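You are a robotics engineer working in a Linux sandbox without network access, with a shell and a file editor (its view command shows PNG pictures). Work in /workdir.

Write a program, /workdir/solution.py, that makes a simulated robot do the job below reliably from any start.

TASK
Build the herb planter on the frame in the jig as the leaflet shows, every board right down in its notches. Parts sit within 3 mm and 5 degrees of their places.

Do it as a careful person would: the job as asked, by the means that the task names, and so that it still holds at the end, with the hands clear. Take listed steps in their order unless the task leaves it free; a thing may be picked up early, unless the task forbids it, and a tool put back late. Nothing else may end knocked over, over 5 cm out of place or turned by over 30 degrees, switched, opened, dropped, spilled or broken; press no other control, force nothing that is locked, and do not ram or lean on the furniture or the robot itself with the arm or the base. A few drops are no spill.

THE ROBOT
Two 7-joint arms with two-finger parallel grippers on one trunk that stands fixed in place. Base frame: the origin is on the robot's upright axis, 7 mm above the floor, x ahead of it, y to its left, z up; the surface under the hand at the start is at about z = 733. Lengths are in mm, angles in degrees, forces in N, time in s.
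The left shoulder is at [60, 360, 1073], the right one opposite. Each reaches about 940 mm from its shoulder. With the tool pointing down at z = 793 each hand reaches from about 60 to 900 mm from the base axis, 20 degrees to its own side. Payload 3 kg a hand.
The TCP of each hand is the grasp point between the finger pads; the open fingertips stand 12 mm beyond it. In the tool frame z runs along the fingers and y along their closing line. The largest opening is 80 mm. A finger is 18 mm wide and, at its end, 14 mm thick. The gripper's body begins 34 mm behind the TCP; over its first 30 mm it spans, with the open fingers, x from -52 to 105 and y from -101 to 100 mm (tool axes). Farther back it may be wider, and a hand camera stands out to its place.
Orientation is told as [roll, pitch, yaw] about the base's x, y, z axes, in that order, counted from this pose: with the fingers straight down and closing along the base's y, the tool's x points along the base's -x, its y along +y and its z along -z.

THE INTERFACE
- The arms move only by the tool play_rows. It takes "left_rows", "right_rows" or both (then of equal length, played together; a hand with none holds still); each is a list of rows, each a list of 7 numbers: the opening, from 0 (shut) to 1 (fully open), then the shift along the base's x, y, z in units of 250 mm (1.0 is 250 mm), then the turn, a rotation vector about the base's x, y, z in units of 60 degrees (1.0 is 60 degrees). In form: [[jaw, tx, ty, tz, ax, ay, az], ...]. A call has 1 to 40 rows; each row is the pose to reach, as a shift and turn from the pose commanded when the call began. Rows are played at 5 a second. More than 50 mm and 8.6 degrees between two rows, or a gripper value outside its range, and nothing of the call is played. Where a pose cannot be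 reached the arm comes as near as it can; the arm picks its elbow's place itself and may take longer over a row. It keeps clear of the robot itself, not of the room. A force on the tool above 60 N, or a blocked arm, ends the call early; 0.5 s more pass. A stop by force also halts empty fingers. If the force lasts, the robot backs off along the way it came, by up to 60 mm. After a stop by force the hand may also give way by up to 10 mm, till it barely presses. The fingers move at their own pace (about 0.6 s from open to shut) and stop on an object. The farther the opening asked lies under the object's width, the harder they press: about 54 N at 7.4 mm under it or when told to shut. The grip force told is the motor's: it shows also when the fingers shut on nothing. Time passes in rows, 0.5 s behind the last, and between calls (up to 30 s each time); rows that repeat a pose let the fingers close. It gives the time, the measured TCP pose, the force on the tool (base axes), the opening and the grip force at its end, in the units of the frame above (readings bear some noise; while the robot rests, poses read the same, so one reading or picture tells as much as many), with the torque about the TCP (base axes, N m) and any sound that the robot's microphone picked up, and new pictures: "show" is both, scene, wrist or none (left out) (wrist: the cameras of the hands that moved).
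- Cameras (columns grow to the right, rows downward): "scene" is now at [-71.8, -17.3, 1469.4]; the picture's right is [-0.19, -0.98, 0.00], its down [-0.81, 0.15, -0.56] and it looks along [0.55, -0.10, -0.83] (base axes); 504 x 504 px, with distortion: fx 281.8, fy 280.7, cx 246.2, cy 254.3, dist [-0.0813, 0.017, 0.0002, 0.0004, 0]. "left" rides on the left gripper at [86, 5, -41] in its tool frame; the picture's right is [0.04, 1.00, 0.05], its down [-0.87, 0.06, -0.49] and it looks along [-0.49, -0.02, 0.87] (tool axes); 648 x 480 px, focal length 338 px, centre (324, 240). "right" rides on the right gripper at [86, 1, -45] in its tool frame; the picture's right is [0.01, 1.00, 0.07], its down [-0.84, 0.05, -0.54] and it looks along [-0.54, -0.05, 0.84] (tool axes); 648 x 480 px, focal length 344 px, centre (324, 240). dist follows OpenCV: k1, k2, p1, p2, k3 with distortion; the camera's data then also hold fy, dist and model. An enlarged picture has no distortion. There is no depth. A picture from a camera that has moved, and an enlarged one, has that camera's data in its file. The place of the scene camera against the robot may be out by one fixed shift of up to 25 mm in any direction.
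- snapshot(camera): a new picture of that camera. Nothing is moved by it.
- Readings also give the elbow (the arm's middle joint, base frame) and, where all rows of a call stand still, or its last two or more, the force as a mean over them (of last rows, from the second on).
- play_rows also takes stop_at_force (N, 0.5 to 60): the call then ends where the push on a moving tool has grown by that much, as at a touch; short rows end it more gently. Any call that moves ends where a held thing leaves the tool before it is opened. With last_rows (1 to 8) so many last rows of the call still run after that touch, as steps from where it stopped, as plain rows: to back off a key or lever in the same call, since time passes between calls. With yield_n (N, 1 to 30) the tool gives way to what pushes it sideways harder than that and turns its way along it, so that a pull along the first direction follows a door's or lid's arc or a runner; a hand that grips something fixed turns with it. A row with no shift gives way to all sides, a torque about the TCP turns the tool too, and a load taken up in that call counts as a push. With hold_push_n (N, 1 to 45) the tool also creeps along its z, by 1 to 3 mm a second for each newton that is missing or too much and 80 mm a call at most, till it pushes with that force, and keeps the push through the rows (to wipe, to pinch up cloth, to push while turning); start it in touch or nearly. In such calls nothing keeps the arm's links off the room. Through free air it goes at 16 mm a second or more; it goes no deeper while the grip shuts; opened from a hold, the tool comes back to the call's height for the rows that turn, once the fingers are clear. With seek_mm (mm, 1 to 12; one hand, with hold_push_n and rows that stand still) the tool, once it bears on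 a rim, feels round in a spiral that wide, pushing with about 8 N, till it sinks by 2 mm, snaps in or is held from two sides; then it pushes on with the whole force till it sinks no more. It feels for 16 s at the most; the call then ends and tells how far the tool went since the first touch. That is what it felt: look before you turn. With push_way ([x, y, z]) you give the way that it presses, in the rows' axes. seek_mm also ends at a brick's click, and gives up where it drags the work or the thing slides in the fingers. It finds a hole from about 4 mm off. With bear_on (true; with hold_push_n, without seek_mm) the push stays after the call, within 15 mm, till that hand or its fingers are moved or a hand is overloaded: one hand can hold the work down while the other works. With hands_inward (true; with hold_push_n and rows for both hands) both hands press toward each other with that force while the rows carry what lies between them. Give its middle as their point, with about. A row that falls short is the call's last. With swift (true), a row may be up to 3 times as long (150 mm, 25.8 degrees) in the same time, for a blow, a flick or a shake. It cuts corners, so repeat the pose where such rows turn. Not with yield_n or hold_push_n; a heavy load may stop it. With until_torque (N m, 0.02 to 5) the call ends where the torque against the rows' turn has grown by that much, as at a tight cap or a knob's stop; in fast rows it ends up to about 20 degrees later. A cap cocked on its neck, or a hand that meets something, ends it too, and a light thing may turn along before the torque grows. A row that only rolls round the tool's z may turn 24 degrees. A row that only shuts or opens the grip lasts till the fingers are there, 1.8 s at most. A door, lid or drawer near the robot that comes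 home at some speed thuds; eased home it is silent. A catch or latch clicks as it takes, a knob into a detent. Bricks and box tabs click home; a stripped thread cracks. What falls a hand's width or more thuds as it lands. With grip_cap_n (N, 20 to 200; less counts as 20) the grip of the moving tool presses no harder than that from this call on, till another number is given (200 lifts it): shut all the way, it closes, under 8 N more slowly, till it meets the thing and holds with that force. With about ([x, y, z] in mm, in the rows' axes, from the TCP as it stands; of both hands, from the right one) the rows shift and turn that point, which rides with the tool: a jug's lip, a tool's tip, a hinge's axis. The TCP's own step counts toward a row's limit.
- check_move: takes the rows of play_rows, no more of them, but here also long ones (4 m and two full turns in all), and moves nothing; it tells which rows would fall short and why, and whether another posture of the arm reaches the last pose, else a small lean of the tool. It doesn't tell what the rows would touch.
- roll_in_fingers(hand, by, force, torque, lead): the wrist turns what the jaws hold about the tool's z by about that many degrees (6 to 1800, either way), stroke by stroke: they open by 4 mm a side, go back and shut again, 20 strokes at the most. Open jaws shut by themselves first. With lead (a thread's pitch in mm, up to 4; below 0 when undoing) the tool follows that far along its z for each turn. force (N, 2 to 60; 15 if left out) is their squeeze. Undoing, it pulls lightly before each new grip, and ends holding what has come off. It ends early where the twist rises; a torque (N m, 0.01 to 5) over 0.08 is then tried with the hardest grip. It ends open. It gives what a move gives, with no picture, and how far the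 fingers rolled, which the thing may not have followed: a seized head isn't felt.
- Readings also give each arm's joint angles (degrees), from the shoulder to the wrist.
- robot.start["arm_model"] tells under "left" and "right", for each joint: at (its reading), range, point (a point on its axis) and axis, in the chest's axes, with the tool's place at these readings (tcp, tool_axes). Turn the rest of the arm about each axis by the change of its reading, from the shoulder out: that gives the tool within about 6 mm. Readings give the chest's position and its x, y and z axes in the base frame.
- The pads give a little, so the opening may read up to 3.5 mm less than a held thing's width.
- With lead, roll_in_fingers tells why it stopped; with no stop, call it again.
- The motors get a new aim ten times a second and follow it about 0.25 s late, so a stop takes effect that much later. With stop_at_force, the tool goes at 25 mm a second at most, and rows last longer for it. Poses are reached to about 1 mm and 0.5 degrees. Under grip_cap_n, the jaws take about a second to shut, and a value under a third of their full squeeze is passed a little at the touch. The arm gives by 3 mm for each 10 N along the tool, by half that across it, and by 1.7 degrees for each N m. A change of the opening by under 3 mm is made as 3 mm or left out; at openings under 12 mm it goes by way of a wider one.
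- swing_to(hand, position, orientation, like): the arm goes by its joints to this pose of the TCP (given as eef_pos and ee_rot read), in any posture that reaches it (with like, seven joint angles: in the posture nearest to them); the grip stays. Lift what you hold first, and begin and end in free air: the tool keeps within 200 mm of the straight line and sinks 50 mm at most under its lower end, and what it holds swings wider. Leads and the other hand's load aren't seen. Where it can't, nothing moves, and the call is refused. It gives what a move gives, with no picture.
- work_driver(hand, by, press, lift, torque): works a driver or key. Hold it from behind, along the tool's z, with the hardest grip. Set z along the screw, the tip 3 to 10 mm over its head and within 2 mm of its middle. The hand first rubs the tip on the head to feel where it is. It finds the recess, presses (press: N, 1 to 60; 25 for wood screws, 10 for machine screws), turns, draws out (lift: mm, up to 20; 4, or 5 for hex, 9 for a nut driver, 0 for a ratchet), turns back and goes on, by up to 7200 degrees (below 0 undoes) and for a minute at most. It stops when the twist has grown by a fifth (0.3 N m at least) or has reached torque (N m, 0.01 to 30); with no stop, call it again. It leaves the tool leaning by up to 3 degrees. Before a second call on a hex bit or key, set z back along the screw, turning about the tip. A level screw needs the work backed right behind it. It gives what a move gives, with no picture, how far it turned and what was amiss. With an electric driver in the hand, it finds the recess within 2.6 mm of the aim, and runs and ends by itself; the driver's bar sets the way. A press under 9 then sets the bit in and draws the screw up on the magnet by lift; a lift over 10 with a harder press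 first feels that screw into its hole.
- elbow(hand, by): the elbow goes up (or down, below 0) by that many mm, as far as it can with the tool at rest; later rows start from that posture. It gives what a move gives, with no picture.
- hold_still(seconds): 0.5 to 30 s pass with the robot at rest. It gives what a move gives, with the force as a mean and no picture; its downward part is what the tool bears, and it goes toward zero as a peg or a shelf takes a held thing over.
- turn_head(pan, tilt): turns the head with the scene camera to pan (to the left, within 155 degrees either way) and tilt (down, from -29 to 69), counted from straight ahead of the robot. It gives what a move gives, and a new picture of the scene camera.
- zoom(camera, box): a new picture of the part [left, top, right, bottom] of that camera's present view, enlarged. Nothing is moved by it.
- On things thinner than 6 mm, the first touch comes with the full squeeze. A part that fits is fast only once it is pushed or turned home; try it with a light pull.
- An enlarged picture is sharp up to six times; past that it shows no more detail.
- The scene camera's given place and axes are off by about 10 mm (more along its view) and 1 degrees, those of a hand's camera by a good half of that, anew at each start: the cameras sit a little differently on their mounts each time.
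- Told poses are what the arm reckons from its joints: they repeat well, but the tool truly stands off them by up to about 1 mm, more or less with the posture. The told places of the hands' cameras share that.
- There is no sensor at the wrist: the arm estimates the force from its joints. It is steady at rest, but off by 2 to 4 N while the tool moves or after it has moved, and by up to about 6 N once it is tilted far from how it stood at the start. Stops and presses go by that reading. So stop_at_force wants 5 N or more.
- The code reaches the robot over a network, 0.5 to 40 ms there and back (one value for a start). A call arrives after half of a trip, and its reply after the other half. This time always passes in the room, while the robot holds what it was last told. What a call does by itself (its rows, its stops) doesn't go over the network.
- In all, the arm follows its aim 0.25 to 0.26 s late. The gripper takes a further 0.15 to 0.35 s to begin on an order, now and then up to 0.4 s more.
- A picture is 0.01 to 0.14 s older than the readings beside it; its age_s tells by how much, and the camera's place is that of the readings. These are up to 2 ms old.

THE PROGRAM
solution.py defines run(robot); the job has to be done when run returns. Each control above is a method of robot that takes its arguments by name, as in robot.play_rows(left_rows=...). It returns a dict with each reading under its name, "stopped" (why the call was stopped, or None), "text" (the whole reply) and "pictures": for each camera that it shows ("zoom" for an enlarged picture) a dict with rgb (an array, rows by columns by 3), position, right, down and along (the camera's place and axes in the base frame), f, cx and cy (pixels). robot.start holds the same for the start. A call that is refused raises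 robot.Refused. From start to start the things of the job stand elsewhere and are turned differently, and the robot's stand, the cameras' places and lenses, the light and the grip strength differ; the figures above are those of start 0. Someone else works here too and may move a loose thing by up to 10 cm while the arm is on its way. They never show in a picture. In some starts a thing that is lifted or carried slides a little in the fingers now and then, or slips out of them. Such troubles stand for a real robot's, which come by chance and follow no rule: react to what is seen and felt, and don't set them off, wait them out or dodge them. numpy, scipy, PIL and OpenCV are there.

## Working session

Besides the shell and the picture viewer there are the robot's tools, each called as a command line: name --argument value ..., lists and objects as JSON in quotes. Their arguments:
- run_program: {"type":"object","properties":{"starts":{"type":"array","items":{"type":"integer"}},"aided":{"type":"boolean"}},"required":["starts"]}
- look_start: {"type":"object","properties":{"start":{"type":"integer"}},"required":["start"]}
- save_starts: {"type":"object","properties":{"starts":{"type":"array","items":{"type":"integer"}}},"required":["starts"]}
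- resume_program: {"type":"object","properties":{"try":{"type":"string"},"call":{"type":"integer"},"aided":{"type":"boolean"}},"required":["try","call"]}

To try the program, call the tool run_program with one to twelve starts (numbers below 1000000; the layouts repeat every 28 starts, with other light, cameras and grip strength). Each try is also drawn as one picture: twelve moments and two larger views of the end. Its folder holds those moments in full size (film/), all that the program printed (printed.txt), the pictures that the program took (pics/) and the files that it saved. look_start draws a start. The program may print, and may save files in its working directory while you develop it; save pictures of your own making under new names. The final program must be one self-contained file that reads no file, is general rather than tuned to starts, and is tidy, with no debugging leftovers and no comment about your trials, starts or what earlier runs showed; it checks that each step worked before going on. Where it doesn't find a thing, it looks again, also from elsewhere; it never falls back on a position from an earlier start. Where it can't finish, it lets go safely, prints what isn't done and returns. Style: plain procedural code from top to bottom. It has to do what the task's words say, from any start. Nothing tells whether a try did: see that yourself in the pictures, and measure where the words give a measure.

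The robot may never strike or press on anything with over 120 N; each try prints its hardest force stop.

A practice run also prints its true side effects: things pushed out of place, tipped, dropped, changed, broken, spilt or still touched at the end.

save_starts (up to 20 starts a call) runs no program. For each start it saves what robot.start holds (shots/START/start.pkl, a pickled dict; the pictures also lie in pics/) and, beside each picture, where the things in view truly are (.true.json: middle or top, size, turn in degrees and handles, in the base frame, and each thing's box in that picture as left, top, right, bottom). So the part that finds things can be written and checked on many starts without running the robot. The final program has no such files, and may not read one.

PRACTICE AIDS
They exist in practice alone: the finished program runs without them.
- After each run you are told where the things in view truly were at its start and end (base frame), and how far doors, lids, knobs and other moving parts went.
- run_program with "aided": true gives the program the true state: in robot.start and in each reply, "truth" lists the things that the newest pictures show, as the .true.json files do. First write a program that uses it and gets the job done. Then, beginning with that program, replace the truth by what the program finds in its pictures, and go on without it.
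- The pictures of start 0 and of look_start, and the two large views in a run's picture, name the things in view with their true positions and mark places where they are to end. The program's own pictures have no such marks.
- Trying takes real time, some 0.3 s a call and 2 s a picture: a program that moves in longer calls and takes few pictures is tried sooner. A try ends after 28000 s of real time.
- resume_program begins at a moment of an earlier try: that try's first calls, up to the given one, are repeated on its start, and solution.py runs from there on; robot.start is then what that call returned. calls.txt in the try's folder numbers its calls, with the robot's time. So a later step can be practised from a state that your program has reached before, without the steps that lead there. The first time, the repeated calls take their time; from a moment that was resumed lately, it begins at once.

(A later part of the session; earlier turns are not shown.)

```bash
cd /workdir && cat src/a_base.py src/b_arms.py src/c_shapes.py
```

```text
"""Builds the herb planter: floor slats, six courses of notched boards, dowelled strips and cap rails.

Lengths are in mm and angles in degrees; a pose is a 4 x 4 matrix in the base frame.
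"""
import contextlib
import functools
import itertools
from types import SimpleNamespace

import cv2
import numpy as np
from scipy import ndimage
from scipy.optimize import least_squares
from scipy.spatial.transform import Rotation

HANDS = ("right", "left")
SIDE = {"right": -1, "left": 1}
OTHER = {"right": "left", "left": "right"}
DOWN = np.diag([-1.0, 1.0, -1.0, 1.0])
KIT = {"slat": 3, "long": 6, "short": 6, "strip": 2, "cap": 2}
NAMES = {"slat": "floor slat", "long": "long board", "short": "short board", "strip": "dowelled strip", "cap": "cap rail"}
PARKED_JOINTS = [-8, -53, 0, 163, 0, 70, -68]
HAND_GAP = 10.0     # between the two hands as they pass a part
AWKWARD = 6.5       # the cost above which a grasp is not relied on

# What is known of the robot and the bench; run() fills it in.
world = SimpleNamespace()


class Setback(Exception):
    """A step did not work; it takes a new look at the bench."""


class GiveUp(Exception):
    """The job cannot be finished."""


# ---------------------------------------------------------------- poses

def shift(x=0.0, y=0.0, z=0.0):
    pose = np.eye(4)
    pose[:3, 3] = x, y, z
    return pose


def turn(x=0.0, y=0.0, z=0.0):
    """A turn by the rotation vector (x, y, z)."""
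    pose = np.eye(4)
    pose[:3, :3] = cv2.Rodrigues(np.radians([float(x), y, z]))[0]
    return pose


def nudge(six):
    return shift(*six[:3]) @ turn(*six[3:6])


def inverse(pose):
    return np.linalg.inv(pose)


def apply(pose, points):
    return np.asarray(points) @ pose[:3, :3].T + pose[:3, 3]


def heading(pose):
    return np.degrees(np.arctan2(pose[1, 0], pose[0, 0]))


def wrap(angle, period=360.0):
    return (angle + period / 2) % period - period / 2


def difference(goal, start):
    """The shift and the rotation vector, in base axes, that lead from start to goal."""
    spin = Rotation.from_matrix(goal[:3, :3] @ start[:3, :3].T).as_rotvec(degrees=True)
    return goal[:3, 3] - start[:3, 3], spin


def apart(goal, start):
    return tuple(np.linalg.norm(v) for v in difference(goal, start))


def at_height(pose, z):
    return shift(z=z - pose[2, 3]) @ pose


# ---------------------------------------------------------------- arms

def shoulder(hand):
    return np.add(world.robot.start["chest position"], world.robot.start["arm_model"][hand]["point"][0])


def tool_pose(hand):
    pose = shift(*world.reply[hand + "_eef_pos"])
    pose[:3, :3] = Rotation.from_euler("xyz", world.reply[hand + "_ee_rot"], degrees=True).as_matrix()
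    return pose @ DOWN


def opening(hand):
    return world.reply[hand + "_gripper_width"]


def forearm(hand, pose):
    """With the elbow up: the wrist's distance from the shoulder, and the forearm's direction in the tool's axes."""
    flange = pose[:3, 3] - 207 * pose[:3, 2] - shoulder(hand)
    way = flange @ pose[:3, :3]
    for _ in range(3):
        x, y, z = flange - 88 * pose[:3, :2] @ way[:2] / np.hypot(*way[:2])
        level, span = np.hypot(x, y), np.linalg.norm((x, y, z))
        slope = np.arctan2(z, level) - np.arccos(min((span ** 2 + 393 ** 2 - 327 ** 2) / (2 * span * 393), 1)) - 0.21
        way = (x / level * np.cos(slope), y / level * np.cos(slope), np.sin(slope)) @ pose[:3, :3]
    return span, way


def posture(hand, pose):
    """The wrist's distance from the shoulder, its bend, and its twist from mid-range."""
    span, (x, y, z) = forearm(hand, pose)
    return span, np.degrees(np.arccos(z)), wrap(45 * SIDE[hand] - np.degrees(np.arctan2(y, -x)))


def in_reach(hand, pose, slack=0.0):
    span, bend, twist = posture(hand, pose)
    own_side = min(SIDE[hand] * pose[1, 3], SIDE[hand] * (pose[1, 3] - 207 * pose[1, 2])) > -240 - slack
    return own_side and 230 - slack < span < 714 + slack / 2 and bend > 20 - slack and abs(twist) < 156 + slack


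def at_ease(hand, pose):
    span, bend, twist = posture(hand, pose)
    return 300 < span < 660 and bend > 25 and abs(twist) < 60


def strain(hand, pose):
    """Near 0 for a comfortable pose, about 1 at the end of the arm's or the wrist's range."""
    span, bend, twist = posture(hand, pose)
    return (span / 708) ** 12 + (24 / bend) ** 4 + (twist / 148) ** 4


def coordinates(hand, pose):
    """A tool pose as its place, its lean from the vertical, and its yaw as the wrist counts it."""
    x, y, z = pose[:3, 2]
    lean = np.array([y, -x, 0]) * np.degrees(np.arctan2(np.hypot(x, y), -z)) / max(np.hypot(x, y), 1e-9)
    yaw = heading(turn(*-lean) @ pose @ DOWN)
    out = pose[:3, 3] - 207 * pose[:3, 2] - shoulder(hand)
    about = np.degrees(np.arctan2(out[1], out[0])) - 45 * SIDE[hand] + posture(hand, pose)[2]
    return np.array([*pose[:3, 3], *apply(turn(z=-yaw), lean)[:2], about + wrap(yaw - about)])


def waypoints(hand, start, goals, step=45.0, angle=8.0):
    """Poses along straight lines through the goals, turning the way that the wrist can follow."""
    poses = []
    for goal in goals:
        if goal is not goals[-1] and max(apart(goal, start)) < 1:
            continue
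        first = coordinates(hand, start)
        change = coordinates(hand, goal) - first
        count = int(max(np.linalg.norm(change[:3]) / step, np.linalg.norm(change[3:]) / angle)) + 1
        while True:
            steps = first + np.outer(np.arange(1, count + 1) / count, change)
            leg = [shift(*v[:3]) @ turn(z=v[5]) @ turn(*v[3:5]) @ DOWN for v in steps]
            cosines = [(np.sum(a[:3, :3] * b[:3, :3]) - 1) / 2 for a, b in zip([start] + leg, leg)]
            if min(cosines) >= np.cos(np.radians(angle * 1.03)):
                break
            count += 1
        poses += leg
        start = goal
    return poses


def can_follow(hand, *goals):
    """Whether the elbow is up, and can stay so while the tool goes through the goals."""
    return (abs(world.reply[hand + "_joint angles"][2]) < 60
            and all(in_reach(hand, pose, 8.0) for pose in waypoints(hand, world.aim[hand], goals)))


def rows_for(hand, poses):
    steps = [difference(pose, world.aim[hand]) for pose in poses]
    return [[float(v) for v in (world.jaw[hand] / 80, *way / 250, *spin / 60)] for way, spin in steps]


def play(hand, poses, **options):
    """Plays the poses as rows; tells whether the tool came to the last one unstopped."""
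    size = 40 if options else 16
    for first in range(0, len(poses), size):
        batch = poses[first:first + size]
        world.reply = world.robot.play_rows(**{hand + "_rows": rows_for(hand, batch)}, **options)
        way, spin = difference(tool_pose(hand), batch[-1])
        if world.reply["stopped"] or (not options and (np.linalg.norm(way) > 10 or np.linalg.norm(spin) > 4)):
            if not world.reply['stopped']: note('SHORT',way,spin,world.reply[hand+'_joint angles'],np.array(posture(hand,batch[-1])),world.reply['text'].split('time:')[0]) #DBG
            world.aim[hand] = tool_pose(hand)
            return False
        share = 0.3 if np.linalg.norm(way) < 1.3 and np.linalg.norm(spin) < 0.8 else 1.0
        if options or batch[0] is batch[-1]:
            share = 0.0     # the tool may be pressing on something, which holds it off its aim
        world.aim[hand] = turn(*share * spin) @ batch[-1]
        world.aim[hand][:3, 3] = batch[-1][:3, 3] + share * way
        if abs(world.reply[hand + '_joint angles'][2]) > 45: note('WOUND',hand,world.reply[hand + '_joint angles'],batch[-1][:3,3],np.array(posture(hand,batch[-1]))) #DBG
        if len(poses) > 7 and not options and abs(world.reply[hand + "_joint angles"][2]) > 15:
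            world.reply = world.robot.elbow(hand=hand, by=150)      # long moves let the elbow wander aside
    return True


def move(hand, *goals, step=45.0, settle=1, **options):
    poses = waypoints(hand, world.aim[hand], goals, step)
    return play(hand, poses + poses[-1:] * settle, **options)


def swing(hand, pose, joints):
    """Takes the tool to the pose in the posture nearest to these joint angles, if the arm can."""
    angles = Rotation.from_matrix((pose @ DOWN)[:3, :3]).as_euler("xyz", degrees=True)
    note('SWING',hand,world.reply[hand + "_joint angles"]) #DBG
    try:
        world.reply = world.robot.swing_to(hand=hand, position=pose[:3, 3].tolist(), orientation=angles.tolist(), like=joints)
        world.aim[hand] = tool_pose(hand)
    except world.robot.Refused:
        note('SWING refused') #DBG
        move(hand, pose)
    note('swung',world.reply[hand + "_joint angles"]) #DBG


def set_jaw(hand, width):
    """Opens or shuts the fingers, easing off any downward press."""
    world.jaw[hand] = float(np.clip(width, 0, 80))
    play(hand, [at_height(world.aim[hand], max(world.aim[hand][2, 3], tool_pose(hand)[2, 3] - 0.5))] * 2)


# ---------------------------------------------------------------- boxes

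def boxes_from(*spans):
    """Boxes (x0, x1, y0, y1, z0, z1) as an n x 5 x 3 array of three axes, middle and half sizes."""
    spans = np.array(spans, float).reshape(-1, 3, 2)
    boxes = np.zeros((len(spans), 5, 3))
    boxes[:, :3] = np.eye(3)
    boxes[:, 3] = spans.mean(axis=2)
    boxes[:, 4] = np.abs(spans[..., 1] - spans[..., 0]) / 2
    return boxes


def placed(boxes, pose):
    moved = boxes.copy()
    moved[:, :4] = boxes[:, :4] @ pose[:3, :3].T
    moved[:, 3] += pose[:3, 3]
    return moved


def corners(boxes, margin=0.0):
    signs = np.array(list(itertools.product((-1, 1), repeat=3)))
    return boxes[:, None, 3] + (signs * (boxes[:, None, 4] + margin)) @ boxes[:, :3]


@functools.cache
def finger_boxes(width):
    steps = ((9, 0, 14, -7, 12), (10, 0, 18, -13, -7), (10, 0, 22, -20, -13), (11, 0, 27, -35, -20))
    return boxes_from(*[(-x, x, side * (width / 2 + inner), side * (width / 2 + outer), z0, z1)
                        for side in (-1, 1) for x, inner, outer, z0, z1 in steps])


@functools.cache
def hand_boxes(width):
    """Fingers, body, plug box, camera and flange, in the tool frame."""
    body = boxes_from((-20, 20, -101, 101, -60, -35), (-32, 32, -103, 103, -105, -60), (-53, -30, -20, 20, -97, -48),
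                      (72, 107, -20, 20, -68, -31), (30, 75, -8, 8, -95, -55), (-50, 50, -88, 88, -150, -105),
                      (-60, 60, -60, 60, -290, -150))
    return np.concatenate([finger_boxes(width), body])


@functools.cache
def wrist_boxes():
    return np.concatenate([placed(boxes_from((-52, 52, -130, 130, -22, 22)), turn(y=angle)) for angle in (0, 45, 90, 135)])


def gaps(boxes, others, limit=30.0):
    """For each box its distance to the nearest of the others, up to limit; below zero where they overlap."""
    result = np.full(len(boxes), float(limit))
    spans = [np.einsum("nk,nkj->nj", b[:, 4], np.abs(b[:, :3])) for b in (boxes, others)]
    offsets = np.abs(boxes[:, None, 3] - others[None, :, 3])
    mine, theirs = np.nonzero(np.all(offsets < spans[0][:, None] + spans[1][None] + limit, axis=2))
    if len(mine):
        a, b = boxes[mine], others[theirs]
        axes = np.concatenate([a[:, :3], b[:, :3], np.cross(a[:, :3, None], b[:, None, :3]).reshape(-1, 9, 3)], axis=1)
        length = np.linalg.norm(axes, axis=2)
        room = np.abs(axes @ (a[:, 3] - b[:, 3])[..., None])
        for box in (a, b):
            room -= np.abs(axes @ box[:, :3].transpose(0, 2, 1)) @ box[:, 4, :, None]
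        room = np.where(length > 0.05, room[..., 0] / np.maximum(length, 0.05), -np.inf)
        np.minimum.at(result, mine, room.max(axis=1))
    return result


def hidden(eye, points, boxes):
    """Which of the points the boxes hide from the eye."""
    middle = points.mean(axis=0)
    way = (middle - eye) / np.linalg.norm(middle - eye)
    aside = np.linalg.norm(np.cross(boxes[:, 3] - eye, way), axis=1) - np.linalg.norm(boxes[:, 4], axis=1)
    boxes = boxes[aside < np.linalg.norm(points - middle, axis=1).max()].astype(np.float32)
    origin = boxes[:, :3] @ (np.float32(eye) - boxes[:, 3])[..., None]
    rate = 1 / (boxes[:, :3] @ np.float32(points - eye).T + np.float32(1e-9))
    centre, half = -origin * rate, (boxes[:, 4, :, None] - np.float32(0.1)) * np.abs(rate)
    enter, leave = (centre - half).max(axis=1), (centre + half).min(axis=1)
    return np.any((enter < leave) & (enter < 1) & (leave > 0), axis=0)


# ---------------------------------------------------------------- shapes of the kit

THICK, NOTCH, CHAMFER, COURSE = 14.0, 15.2, 1.5, 20.0
END_X, WALL_Y = 95.0, 55.0      # the planter's end and side walls, from its middle


def prism_edges(profile, y0, y1):
    near, far = (np.array([(x, y, z) for x, z in profile], float) for y in (y0, y1))
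    return [*zip(near, np.roll(near, 1, axis=0)), *zip(far, np.roll(far, 1, axis=0)), *zip(near, far)]


def block(x0, x1, y0, y1, z0, z1):
    return [(x0, x1, y0, y1, z0, z1)], prism_edges([(x0, z0), (x1, z0), (x1, z1), (x0, z1)], y0, y1)


def hole(x, z, radius=4.45):
    points = [(x + radius * np.cos(angle), radius * np.sin(angle), z) for angle in np.radians(range(0, 361, 30))]
    return [], list(zip(points, points[1:]))


def rim(length, notch_at, edge, floor):
    cut = np.sign(floor - edge) * CHAMFER
    notch = [(-NOTCH / 2 - CHAMFER, edge), (-NOTCH / 2, edge + cut), (-NOTCH / 2, floor)] if cut else []
    notch += [(-x, z) for x, z in notch[::-1]]
    return [(-length / 2, edge), *((at + x, z) for at in (-notch_at, notch_at) for x, z in notch), (length / 2, edge)]


def notched(length, notch_at, low, low_floor, top_floor, top):
    """A board along x, from its underside, the floors of its lower and upper notches, and its top."""
    inner, outer, faces = notch_at - NOTCH / 2, notch_at + NOTCH / 2, (-THICK / 2, THICK / 2)
    spans = [(-length / 2, length / 2, *faces, low_floor, top_floor), (-inner, inner, *faces, low, top),
             (outer, length / 2, *faces, low, top), (-length / 2, -outer, *faces, low, top)]
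    profile = rim(length, notch_at, top, top_floor) + rim(length, notch_at, low, low_floor)[::-1]
    return spans, prism_edges(profile, *faces)


def make_shape(pieces, size, scale):
    """Boxes, edges and measuring points along the edges, from pieces given as (spans, edges)."""
    edges = np.array([edge for _, lines in pieces for edge in lines]) * scale
    lengths = np.linalg.norm(edges[:, 1] - edges[:, 0], axis=1)
    counts = np.where(lengths < 2, 0, np.ceil(lengths / (3.5 + lengths / 40))).astype(int)
    owner = np.repeat(np.arange(len(edges)), counts)
    along = np.concatenate([(np.arange(count) + 1) / (count + 1) for count in counts])[:, None]
    return SimpleNamespace(boxes=boxes_from(*[np.multiply(span, scale) for spans, _ in pieces for span in spans]),
                           edges=edges, owner=owner, points=edges[owner, 0] * (1 - along) + edges[owner, 1] * along,
                           half=np.array(size) * scale / 2)


def set_scale(scale):
    """Makes the shapes at this size. Parts have their origin in their middle, jig and frame on the bench."""
    strip = [notched(240, END_X, -9.5, 0, 9.5, 9.5)]
    cap = [block(-120, 120, -15, 15, -7.9, 7.9)]
    jig = [block(-134.8, 134.8, -105, 105, 0, 8.5)]
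    frame = []
    spans, edges = notched(160, WALL_Y, 8.7, 8.7, 18.6, 28.2)
    for a in (-1, 1):
        strip.append(([(a * 51, a * 59, -4, 4, 9.5, 24.7)], []))
        cap += [hole(a * 55, -7.9), hole(a * 55, 7.9)]
        jig += [block(a * 103, a * 120, -30, 30, 8.5, 20.1), ([(a * 121, a * 132, -5, 5, 8.5, 13)], [])]
        frame += [([(y0 + a * END_X, y1 + a * END_X, x0, x1, z0, z1) for x0, x1, y0, y1, z0, z1 in spans],
                   np.array(edges)[..., [1, 0, 2]] + [a * END_X, 0, 0]), block(-88, 88, a * 25.1, a * 40.9, 8.7, 20.5)]
        for b in (-1, 1):
            jig.append(block(a * 80.2, a * 109.8, b * 81, b * 98, 8.5, 20.1))
            frame += [block(a * x0, a * x1, b * 25.1, b * 40.9, 20.5, 26.5) for x0, x1 in ((21.2, 38.8), (81.2, 88))]
    kinds = {"slat": ([block(-46, 46, -19.9, 19.9, -7.8, 7.8)], (92, 40, 16)),
             "long": ([notched(240, END_X, -19.6, -9.9, 9.9, 19.6)], (240, THICK, 39.4)),
             "short": ([notched(160, WALL_Y, -19.6, -9.9, 9.9, 19.6)], (160, THICK, 39.4)),
             "strip": (strip, (240, THICK, 19.4)), "cap": (cap, (240, 30, 16)),
             "jig": (jig, (270, 210, 0)), "frame": (frame, (204, 160, 0))}
    world.scale = scale
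    world.shapes.update({kind: make_shape(pieces, size, scale) for kind, (pieces, size) in kinds.items()})


def thing(kind, pose):
    return SimpleNamespace(kind=kind, pose=pose, score=0.0, evidence=0.0)


def of_kind(kind, items):
    return [item for item in items if item.kind == kind]


def without(part, items):
    return [item for item in items if item is not part]


def half(item):
    return world.shapes[item.kind].half


def solid(*items):
    return np.concatenate([np.zeros((0, 5, 3)), *(placed(world.shapes[i.kind].boxes, i.pose) for i in items)])


def scenery(*items):
    """The fixed things, what is built, and these items."""
    return solid(*world.fixed, *world.built, *items)


def obstacles(*items):
    return np.concatenate([boxes_from((0, 1500, -1500, 1500, world.bench - 100, world.bench)), scenery(*items)])


def joined(items, origin):
    """One shape made of the items, in the frame of origin."""
    items = [thing(item.kind, inverse(origin) @ item.pose) for item in items]
    shape = make_shape([([], apply(item.pose, world.shapes[item.kind].edges)) for item in items], (0, 0, 0), 1.0)
    shape.boxes = solid(*items)
    return shape


def up_axis(item):
    return 1 if abs(item.pose[2, 1]) > abs(item.pose[2, 2]) else 2


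def level_pose(item):
    """The item's pose, rolled about its length until z points up."""
    return max((item.pose @ turn(x=roll) for roll in (0, 90, 180, 270)), key=lambda pose: pose[2, 2])


def symmetries(kind):
    turns = [np.eye(4), turn(z=180)]
    return turns if kind == "strip" else turns + [turn(x=180), turn(y=180)]


def turned_like(part, pose):
    """Of the poses in which the part looks the same, the one that is turned most like the given pose."""
    return min((part.pose @ turned for turned in symmetries(part.kind)), key=lambda same: apart(same, pose)[1])


def right_way_up(item):
    return up_axis(item) == 2 and (item.kind != "strip" or item.pose[2, 2] > 0)


def on_bench(kind, x, y, yaw, roll=0.0):
    item = thing(kind, shift(x, y) @ turn(z=yaw) @ turn(x=roll))
    item.pose[2, 3] = world.bench + half(item)[up_axis(item)]
    return item


def laid_flat(part):
    """The part as it would lie on the bench below it."""
    level = level_pose(part)
    foot = shift(*level[:2, 3], world.bench + half(part)[up_axis(part)]) @ turn(z=heading(level))
    return thing(part.kind, foot @ inverse(level) @ part.pose)


def lies_flat(part):
    return np.abs(corners(solid(part)) - corners(solid(laid_flat(part)))).max() < 2.5
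```

```bash
cd /workdir && cat src/d_camera.py src/e_fit.py
```

```text
# ---------------------------------------------------------------- hand cameras

def told_camera(picture):
    told = np.eye(4)
    told[:3] = np.column_stack([picture[key] for key in ("right", "down", "along", "position")])
    return told


def make_view(hand, picture):
    """A hand camera's picture with all that is needed to measure in it."""
    told, rgb = told_camera(picture), np.asarray(picture["rgb"], np.uint8)
    return SimpleNamespace(hand=hand, rgb=rgb, smooth=cv2.GaussianBlur(np.float32(rgb), (0, 0), 0.8), told=told,
                           focal=picture["f"], centre=np.array([picture["cx"], picture["cy"]]) - 0.5,
                           tool=told @ inverse(world.bracket[hand]), jaw=opening(hand))


def snap(hand):
    return make_view(hand, world.robot.snapshot(camera=hand)["pictures"][hand])


def camera(view):
    return view.told @ world.mount[view.hand]


def project(view, points):
    """Pixels and depths of base-frame points."""
    local = apply(inverse(camera(view)), points)
    return local[..., :2] / np.maximum(local[..., 2:], 1.0) * view.focal + view.centre, local[..., 2]


def rays(view, pixels):
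    """Unit rays through the pixels, in the camera's axes."""
    local = np.column_stack([(pixels - view.centre) / view.focal, np.ones(len(pixels))])
    return local / np.linalg.norm(local, axis=1, keepdims=True)


def sample(image, pixels, outside=0.0):
    pixels = np.clip(pixels, -9999, 9999).astype(np.float32)
    flat = pixels.ndim == 2
    values = cv2.remap(image, pixels[None] if flat else pixels, None, cv2.INTER_LINEAR, borderValue=(outside,) * 4)
    return values[0] if flat else values


def silhouette(view, boxes, margin=0.0):
    mask = np.zeros(view.rgb.shape[:2], np.uint8)
    pixels, depth = project(view, corners(boxes, margin))
    for outline in pixels[depth.min(axis=1) > 5]:
        cv2.fillConvexPoly(mask, cv2.convexHull(np.clip(outline, -9999, 9999).round().astype(np.int32)), 1)
    return mask > 0


def finger_mask(view):
    return silhouette(view, placed(finger_boxes(view.jaw), view.tool), world.mount_doubt)


def redness(view):
    """Above zero on wood, about zero on white and grey, below zero on the green bench."""
    return np.log((view.smooth[..., 0] + 4) / (view.smooth[..., 1] + 4)) - world.grey[view.hand]


def woodness(view):
    """The redness, with overexposed places counted as wood."""
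    return np.where(view.smooth[..., 0] > 248, np.float32(0.15), redness(view))


def balance_colours(views):
    """Allows for each camera's colour cast, going by the bench, which is the least red thing in sight."""
    for hand in HANDS:
        world.grey[hand] += np.median([np.percentile(redness(view), 25) for view in views if view.hand == hand]) + 0.15


def match_views(views):
    """Matches of features between the views, as view numbers and rays, each n x 2."""
    finder = cv2.SIFT_create(1500, contrastThreshold=0.008)
    found = []
    for view in views:
        grey = cv2.cvtColor(view.rgb, cv2.COLOR_RGB2GRAY)
        keys, codes = finder.detectAndCompute(grey, np.uint8(~finger_mask(view)))
        found.append((rays(view, np.array([key.pt for key in keys]).reshape(-1, 2) - 0.25), codes))
    numbers, pairs = [], []
    for a, b in itertools.combinations(range(len(views)), 2):
        if apart(views[a].told, views[b].told)[0] < 380 and min(len(found[a][0]), len(found[b][0])) > 2:
            for best, second in cv2.BFMatcher().knnMatch(found[a][1], found[b][1], k=2):
                if best.distance < 0.75 * second.distance:
                    numbers.append((a, b))
                    pairs.append((found[a][0][best.queryIdx], found[b][0][best.trainIdx]))
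    return np.array(numbers), np.array(pairs)


def triangulate(views, numbers, pairs):
    """Where matched rays meet, and by how many pixels they miss each other."""
    cameras = np.array([camera(view) for view in views])[numbers]
    ways = np.einsum("nkij,nkj->nki", cameras[:, :, :3, :3], pairs)
    base = cameras[:, 1, :3, 3] - cameras[:, 0, :3, 3]
    normal = np.cross(ways[:, 0], ways[:, 1])
    reach = np.sum(np.cross(base, ways[:, 1]) * normal, axis=1) / np.sum(normal ** 2, axis=1)
    lever = np.linalg.norm(np.cross(base[:, None], ways), axis=(1, 2))
    miss = np.sum(base * normal, axis=1) / lever * views[0].focal
    return cameras[:, 0, :3, 3] + reach[:, None] * ways[:, 0], miss


def mount_by_fingers(views):
    """This camera's shift on its bracket, told by the fingertips' dark pads and white backs; None if they don't show."""
    view, mount = views[0], world.mount[views[0].hand]
    light = np.log(np.median([v.smooth[..., 1] for v in views], axis=0) + 4)
    light -= np.median(light)

    def shown(outward, forward):
        points = [(8, side * (view.jaw / 2 + y), z) for side in (-1, 1) for y in outward for z in forward]
        local = apply(inverse(world.bracket[view.hand] @ mount), points) - trials[:, None]
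        return np.clip(sample(light, local[..., :2] / local[..., 2:] * view.focal + view.centre), -0.6, 0.3).mean(axis=1)

    for span in (9, 1.5):
        trials = np.array(list(itertools.product(np.linspace(-span, span, 25), repeat=3)))
        pad, finger, beyond = (3, 6, 8.5, 9.4), (9.9, 9, 7, 4), (10.8, 12, 14)
        match = shown((10.3, 11, 12), finger) - 2 * shown(pad, finger) + shown(pad, beyond)
        mount = mount @ shift(*trials[match > match.max() - 0.02].mean(axis=0))
    note('fingers',view.hand,mount[:3,3],mount[:3,3]-world.mount[view.hand][:3,3],match.max()) #DBG
    return mount[:3, 3] if match.max() > 0.95 else None


def calibrate(views):
    """Finds how the cameras really sit on the hands, and the bench's height."""
    numbers, pairs = match_views(views)
    mounts, free = np.zeros((2, 6)), np.ones((2, 6), bool)

    def misses(values, use):
        mounts[free] = values
        world.mount = {hand: nudge(six) for hand, six in zip(HANDS, mounts)}
        return np.append(triangulate(views, numbers[use], pairs[use])[1], mounts * [0.1, 0.1, 0.1, 1, 1, 1])

    def solve(*limits):
        for limit in limits:
            use = np.abs(triangulate(views, numbers, pairs)[1]) < limit
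            misses(least_squares(misses, mounts[free], loss="cauchy", f_scale=limit / 4, args=(use,)).x, use)

    solve(30, 10, 4, 2)
    for n, hand in enumerate(HANDS):
        if (place := mount_by_fingers([view for view in views if view.hand == hand])) is not None:
            mounts[n, :3], free[n, :3] = place, False
    solve(4, 2)
    world.mount_doubt = 2.0
    points, miss = triangulate(views, numbers, pairs)
    heights = []
    for v, view in enumerate(views):
        if len(own := points[(numbers[:, 0] == v) & (np.abs(miss) < 1.5)]):
            heights += list(own[sample(woodness(view), project(view, own)[0]) < -0.05, 2])
    counts, levels = np.histogram(heights, np.arange(600, 900, 0.5))
    world.bench = levels[np.argmax(ndimage.gaussian_filter1d(np.float64(counts), 2))] + 0.25

# ---------------------------------------------------------------- fitting shapes to edges in the pictures

def visible_edges(view, item, blockers):
    """The item's measuring points that show clearly in the view: places, pixels and edge normals."""
    shape = world.shapes[item.kind]
    points = apply(item.pose, shape.points)
    pixels, depth = project(view, points)
    use = np.flatnonzero((depth > 15) & np.all((pixels > 6) & (pixels < np.array(view.rgb.shape[1::-1]) - 7), axis=1))
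    if len(use) and item.kind != "fingertips":
        fingers = placed(finger_boxes(view.jaw), view.tool)
        fingers[:, 4] += 1.5
        use = use[~hidden(camera(view)[:3, 3], points[use], np.concatenate([solid(item), blockers, fingers]))]
    points, pixels, owner = points[use], pixels[use], shape.owner[use]
    ways = (shape.edges[owner, 1] - shape.edges[owner, 0]) @ item.pose[:3, :3].T
    ways = project(view, points + ways / np.linalg.norm(ways, axis=1, keepdims=True))[0] - pixels
    sizes = np.linalg.norm(ways, axis=1, keepdims=True) + 1e-9
    normals = ways[:, ::-1] * [1, -1] / sizes

    # Edges that run close beside each other blur into one.
    shown = np.unique(owner)
    ends = project(view, apply(item.pose, shape.edges[shown]))[0]
    lines, offsets = ends[:, 1] - ends[:, 0], pixels[:, None] - ends[None, :, 0]
    along = np.clip(np.sum(offsets * lines, axis=2) / (np.sum(lines ** 2, axis=1) + 1e-9), 0, 1)
    near = np.linalg.norm(offsets - along[..., None] * lines, axis=2) < 3.0
    parallel = np.abs(normals @ lines.T) < 0.35 * np.linalg.norm(lines, axis=1)
    clear = ~np.any(near & parallel & (owner[:, None] != shown), axis=1) & (sizes[:, 0] * depth[use] > 0.25 * view.focal)
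    return points[clear], pixels[clear], normals[clear]


def edge_strength(view, pixels, normals, reach):
    """How strongly the colour changes along each normal, at every half pixel within reach."""
    grid = pixels[:, None] + np.arange(-reach - 0.5, reach + 0.6, 0.5)[:, None] * normals[:, None]
    beside = normals[:, None, ::-1] * [1, -1]
    profile = sum(cv2.remap(view.smooth, np.float32(grid + side * beside), None, cv2.INTER_LINEAR,
                            borderMode=cv2.BORDER_REPLICATE) for side in (-1.5, 0, 1.5)) / 3
    return np.linalg.norm(profile[:, 2:] - profile[:, :-2], axis=2) / (2.0 + 0.03 * profile[:, 1:-1].mean(axis=2))


def find_edges(view, pixels, normals, reach):
    """How many pixels along each normal the picture has an edge, and how sure (0 to 1) that edge is."""
    steps = np.arange(-reach, reach + 0.1, 0.5)
    strength = edge_strength(view, pixels, normals, reach + 0.5)
    before, peak, after = strength[:, :-2], strength[:, 1:-1], strength[:, 2:]
    strength = peak * ((peak >= before) & (peak > after))
    best = np.arange(len(pixels)), np.argmax(np.tanh(strength / 3) * np.exp(-(steps / reach) ** 2), axis=1)
    fine = 0.25 * (before[best] - after[best]) / np.minimum(before[best] + after[best] - 2 * peak[best], -1e-6)
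    return steps[best[1]] + np.clip(fine, -0.25, 0.25), np.clip(strength[best] - 0.5, 0, 1)


def pulls(view, points, pixels, normals):
    """How many pixels each point moves along its normal, per mm along the base's axes."""
    depth = project(view, points)[1][:, None]
    pull = np.column_stack([normals * view.focal, -np.sum(normals * (pixels - view.centre), axis=1)]) / depth
    return pull @ camera(view)[:3, :3].T


def edge_terms(view, item, blockers, reach):
    """Points, their pulls, their distances to the picture's edges, and weights; or None."""
    points, pixels, normals = visible_edges(view, item, blockers)
    if len(points) < 4:
        return None
    misses, sure = find_edges(view, pixels, normals, reach)
    return points, pulls(view, points, pixels, normals), misses, sure / (1 + (misses / (0.3 * reach)) ** 2)


def pose_rates(pose, points, pull):
    """Pixel motion per mm and per degree of a nudge in the pose's own axes."""
    return np.hstack([pull @ pose[:3, :3], np.radians(np.cross(points - pose[:3, 3], pull)) @ pose[:3, :3]])


def search(item, views, blockers, span):
    """Moves the item, within the span along and about its own axes, to where most of its edges show."""
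    trials = np.array(list(itertools.product(*(np.linspace(-s, s, 15) if s else [0] for s in span))), np.float32)
    votes = -1e-3 * np.linalg.norm(trials, axis=1)
    for view in views:
        points, pixels, normals = visible_edges(view, item, blockers)
        if len(points) >= 4:
            offsets = 2 * np.float32(pose_rates(item.pose, points, pulls(view, points, pixels, normals))) @ trials.T
            reach = int(offsets.max() / 2) + 1
            strength = np.tanh(edge_strength(view, pixels, normals, reach) / 3)
            strength = ndimage.maximum_filter1d(strength, int(np.median(offsets.max(axis=1)) / 14) | 1)
            votes += np.take_along_axis(strength, (offsets + 2 * reach + 0.5).astype(int), axis=1).sum(axis=0)
    item.pose = item.pose @ nudge(trials[np.argmax(votes)])
    return item


def fit(item, views, blockers, doubt, reaches=(4, 3, 3)):
    """Moves the item onto its edges in the views; doubt is how far its pose may be off, in its own axes."""
    prior = item.pose
    stiffness = np.diag(1 / np.square(doubt))
    for reach in reaches:
        normal, drive = stiffness.copy(), stiffness @ np.concatenate(difference(inverse(item.pose) @ prior, np.eye(4)))
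        matched, total = 0.0, 10.0
        for terms in filter(None, (edge_terms(view, item, blockers, reach) for view in views)):
            points, pull, misses, weights = terms
            rates = pose_rates(item.pose, points, pull)
            if np.all(np.abs(rates[:, 0]) < 0.3 * np.linalg.norm(pull, axis=1)):
                rates[:, 0] = 0     # with no cross edge in sight, the view can't tell where the item is lengthwise
            normal += (rates.T * weights) @ rates
            drive += (rates.T * weights) @ misses
            matched, total = matched + weights.sum(), total + len(weights)
        item.pose = item.pose @ nudge(np.linalg.solve(normal, drive))
        item.score, item.evidence = matched / total, matched - 0.45 * total
    return item


def fingertips(view):
    """The edges of the tips and the borders of their pads."""
    marks = np.add([[(9, 2, 9.55), (9, 12, 9.55)], [(8, 9.85, -4), (8, 9.85, 8)]], (0, view.jaw / 2, 0))
    world.shapes["fingertips"] = make_shape([([], marks * (1, side, 1)) for side in (-1, 1)], (0, 0, 0), 1.0)
    return thing("fingertips", view.tool)


def adjust(views, found, known=()):
    """Fits the views and the things found all together; with nothing known, also the mounts, kit size and bench height."""
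    items = [*found, *known]
    first_item, first_view = 14, 14 + 3 * len(items)
    doubt = np.array([1e-6 if known else 5.0] * first_item + [5.0] * 3 * len(found) + [1e-6] * 3 * len(known)
                     + [0.3, 0.3, 0.3, 0.05, 0.05, 0.05] * len(views))
    total = np.zeros(len(doubt))
    for reach in (5, 3, 3, 2):
        normal, drive = np.diag(1 / doubt ** 2), -total / doubt ** 2

        def add(columns, rates, misses, weights):
            normal[np.ix_(columns, columns)] += (rates.T * weights) @ rates
            drive[columns] += (rates.T * weights) @ misses

        others = [solid(*(other for other in items if other is not item)) for item in items]
        for v, view in enumerate(views):
            mount = 6 * HANDS.index(view.hand) + np.arange(6)
            if terms := edge_terms(view, fingertips(view), solid(), reach + 1):
                add(mount, -pose_rates(camera(view), *terms[:2]), *terms[2:])
            for i, item in enumerate(items):
                if terms := edge_terms(view, item, others[i], reach):
                    points, pull = terms[:2]
                    foot = shift(*item.pose[:2, 3], world.bench)
                    moved = -pose_rates(camera(view), points, pull)
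                    rates = np.column_stack([moved, np.sum(pull * (points - foot[:3, 3]), axis=1), pull[:, 2],
                                             pose_rates(foot, points, pull)[:, [0, 1, 5]], moved])
                    add(np.r_[mount, 12, 13, first_item + 3 * i + np.arange(3), first_view + 6 * v + np.arange(6)],
                        rates, *terms[2:])
        step = np.linalg.solve(normal, drive)
        total += step
        for hand, six in zip(HANDS, step[:12].reshape(2, 6)):
            world.mount[hand] = world.mount[hand] @ nudge(six)
        set_scale(world.scale * (1 + step[12]))
        world.bench += step[13]
        for item, (x, y, yaw) in zip(found, step[first_item:first_view].reshape(-1, 3)):
            place = *(item.pose[:2, 3] + (x, y)), world.bench + half(item)[up_axis(item)]
            item.pose = turn(z=yaw) @ item.pose
            item.pose[:3, 3] = place
        for view, six in zip(views, step[first_view:].reshape(-1, 6)):
            view.told, view.tool = view.told @ nudge(six), view.told @ nudge(six) @ inverse(view.told) @ view.tool
```

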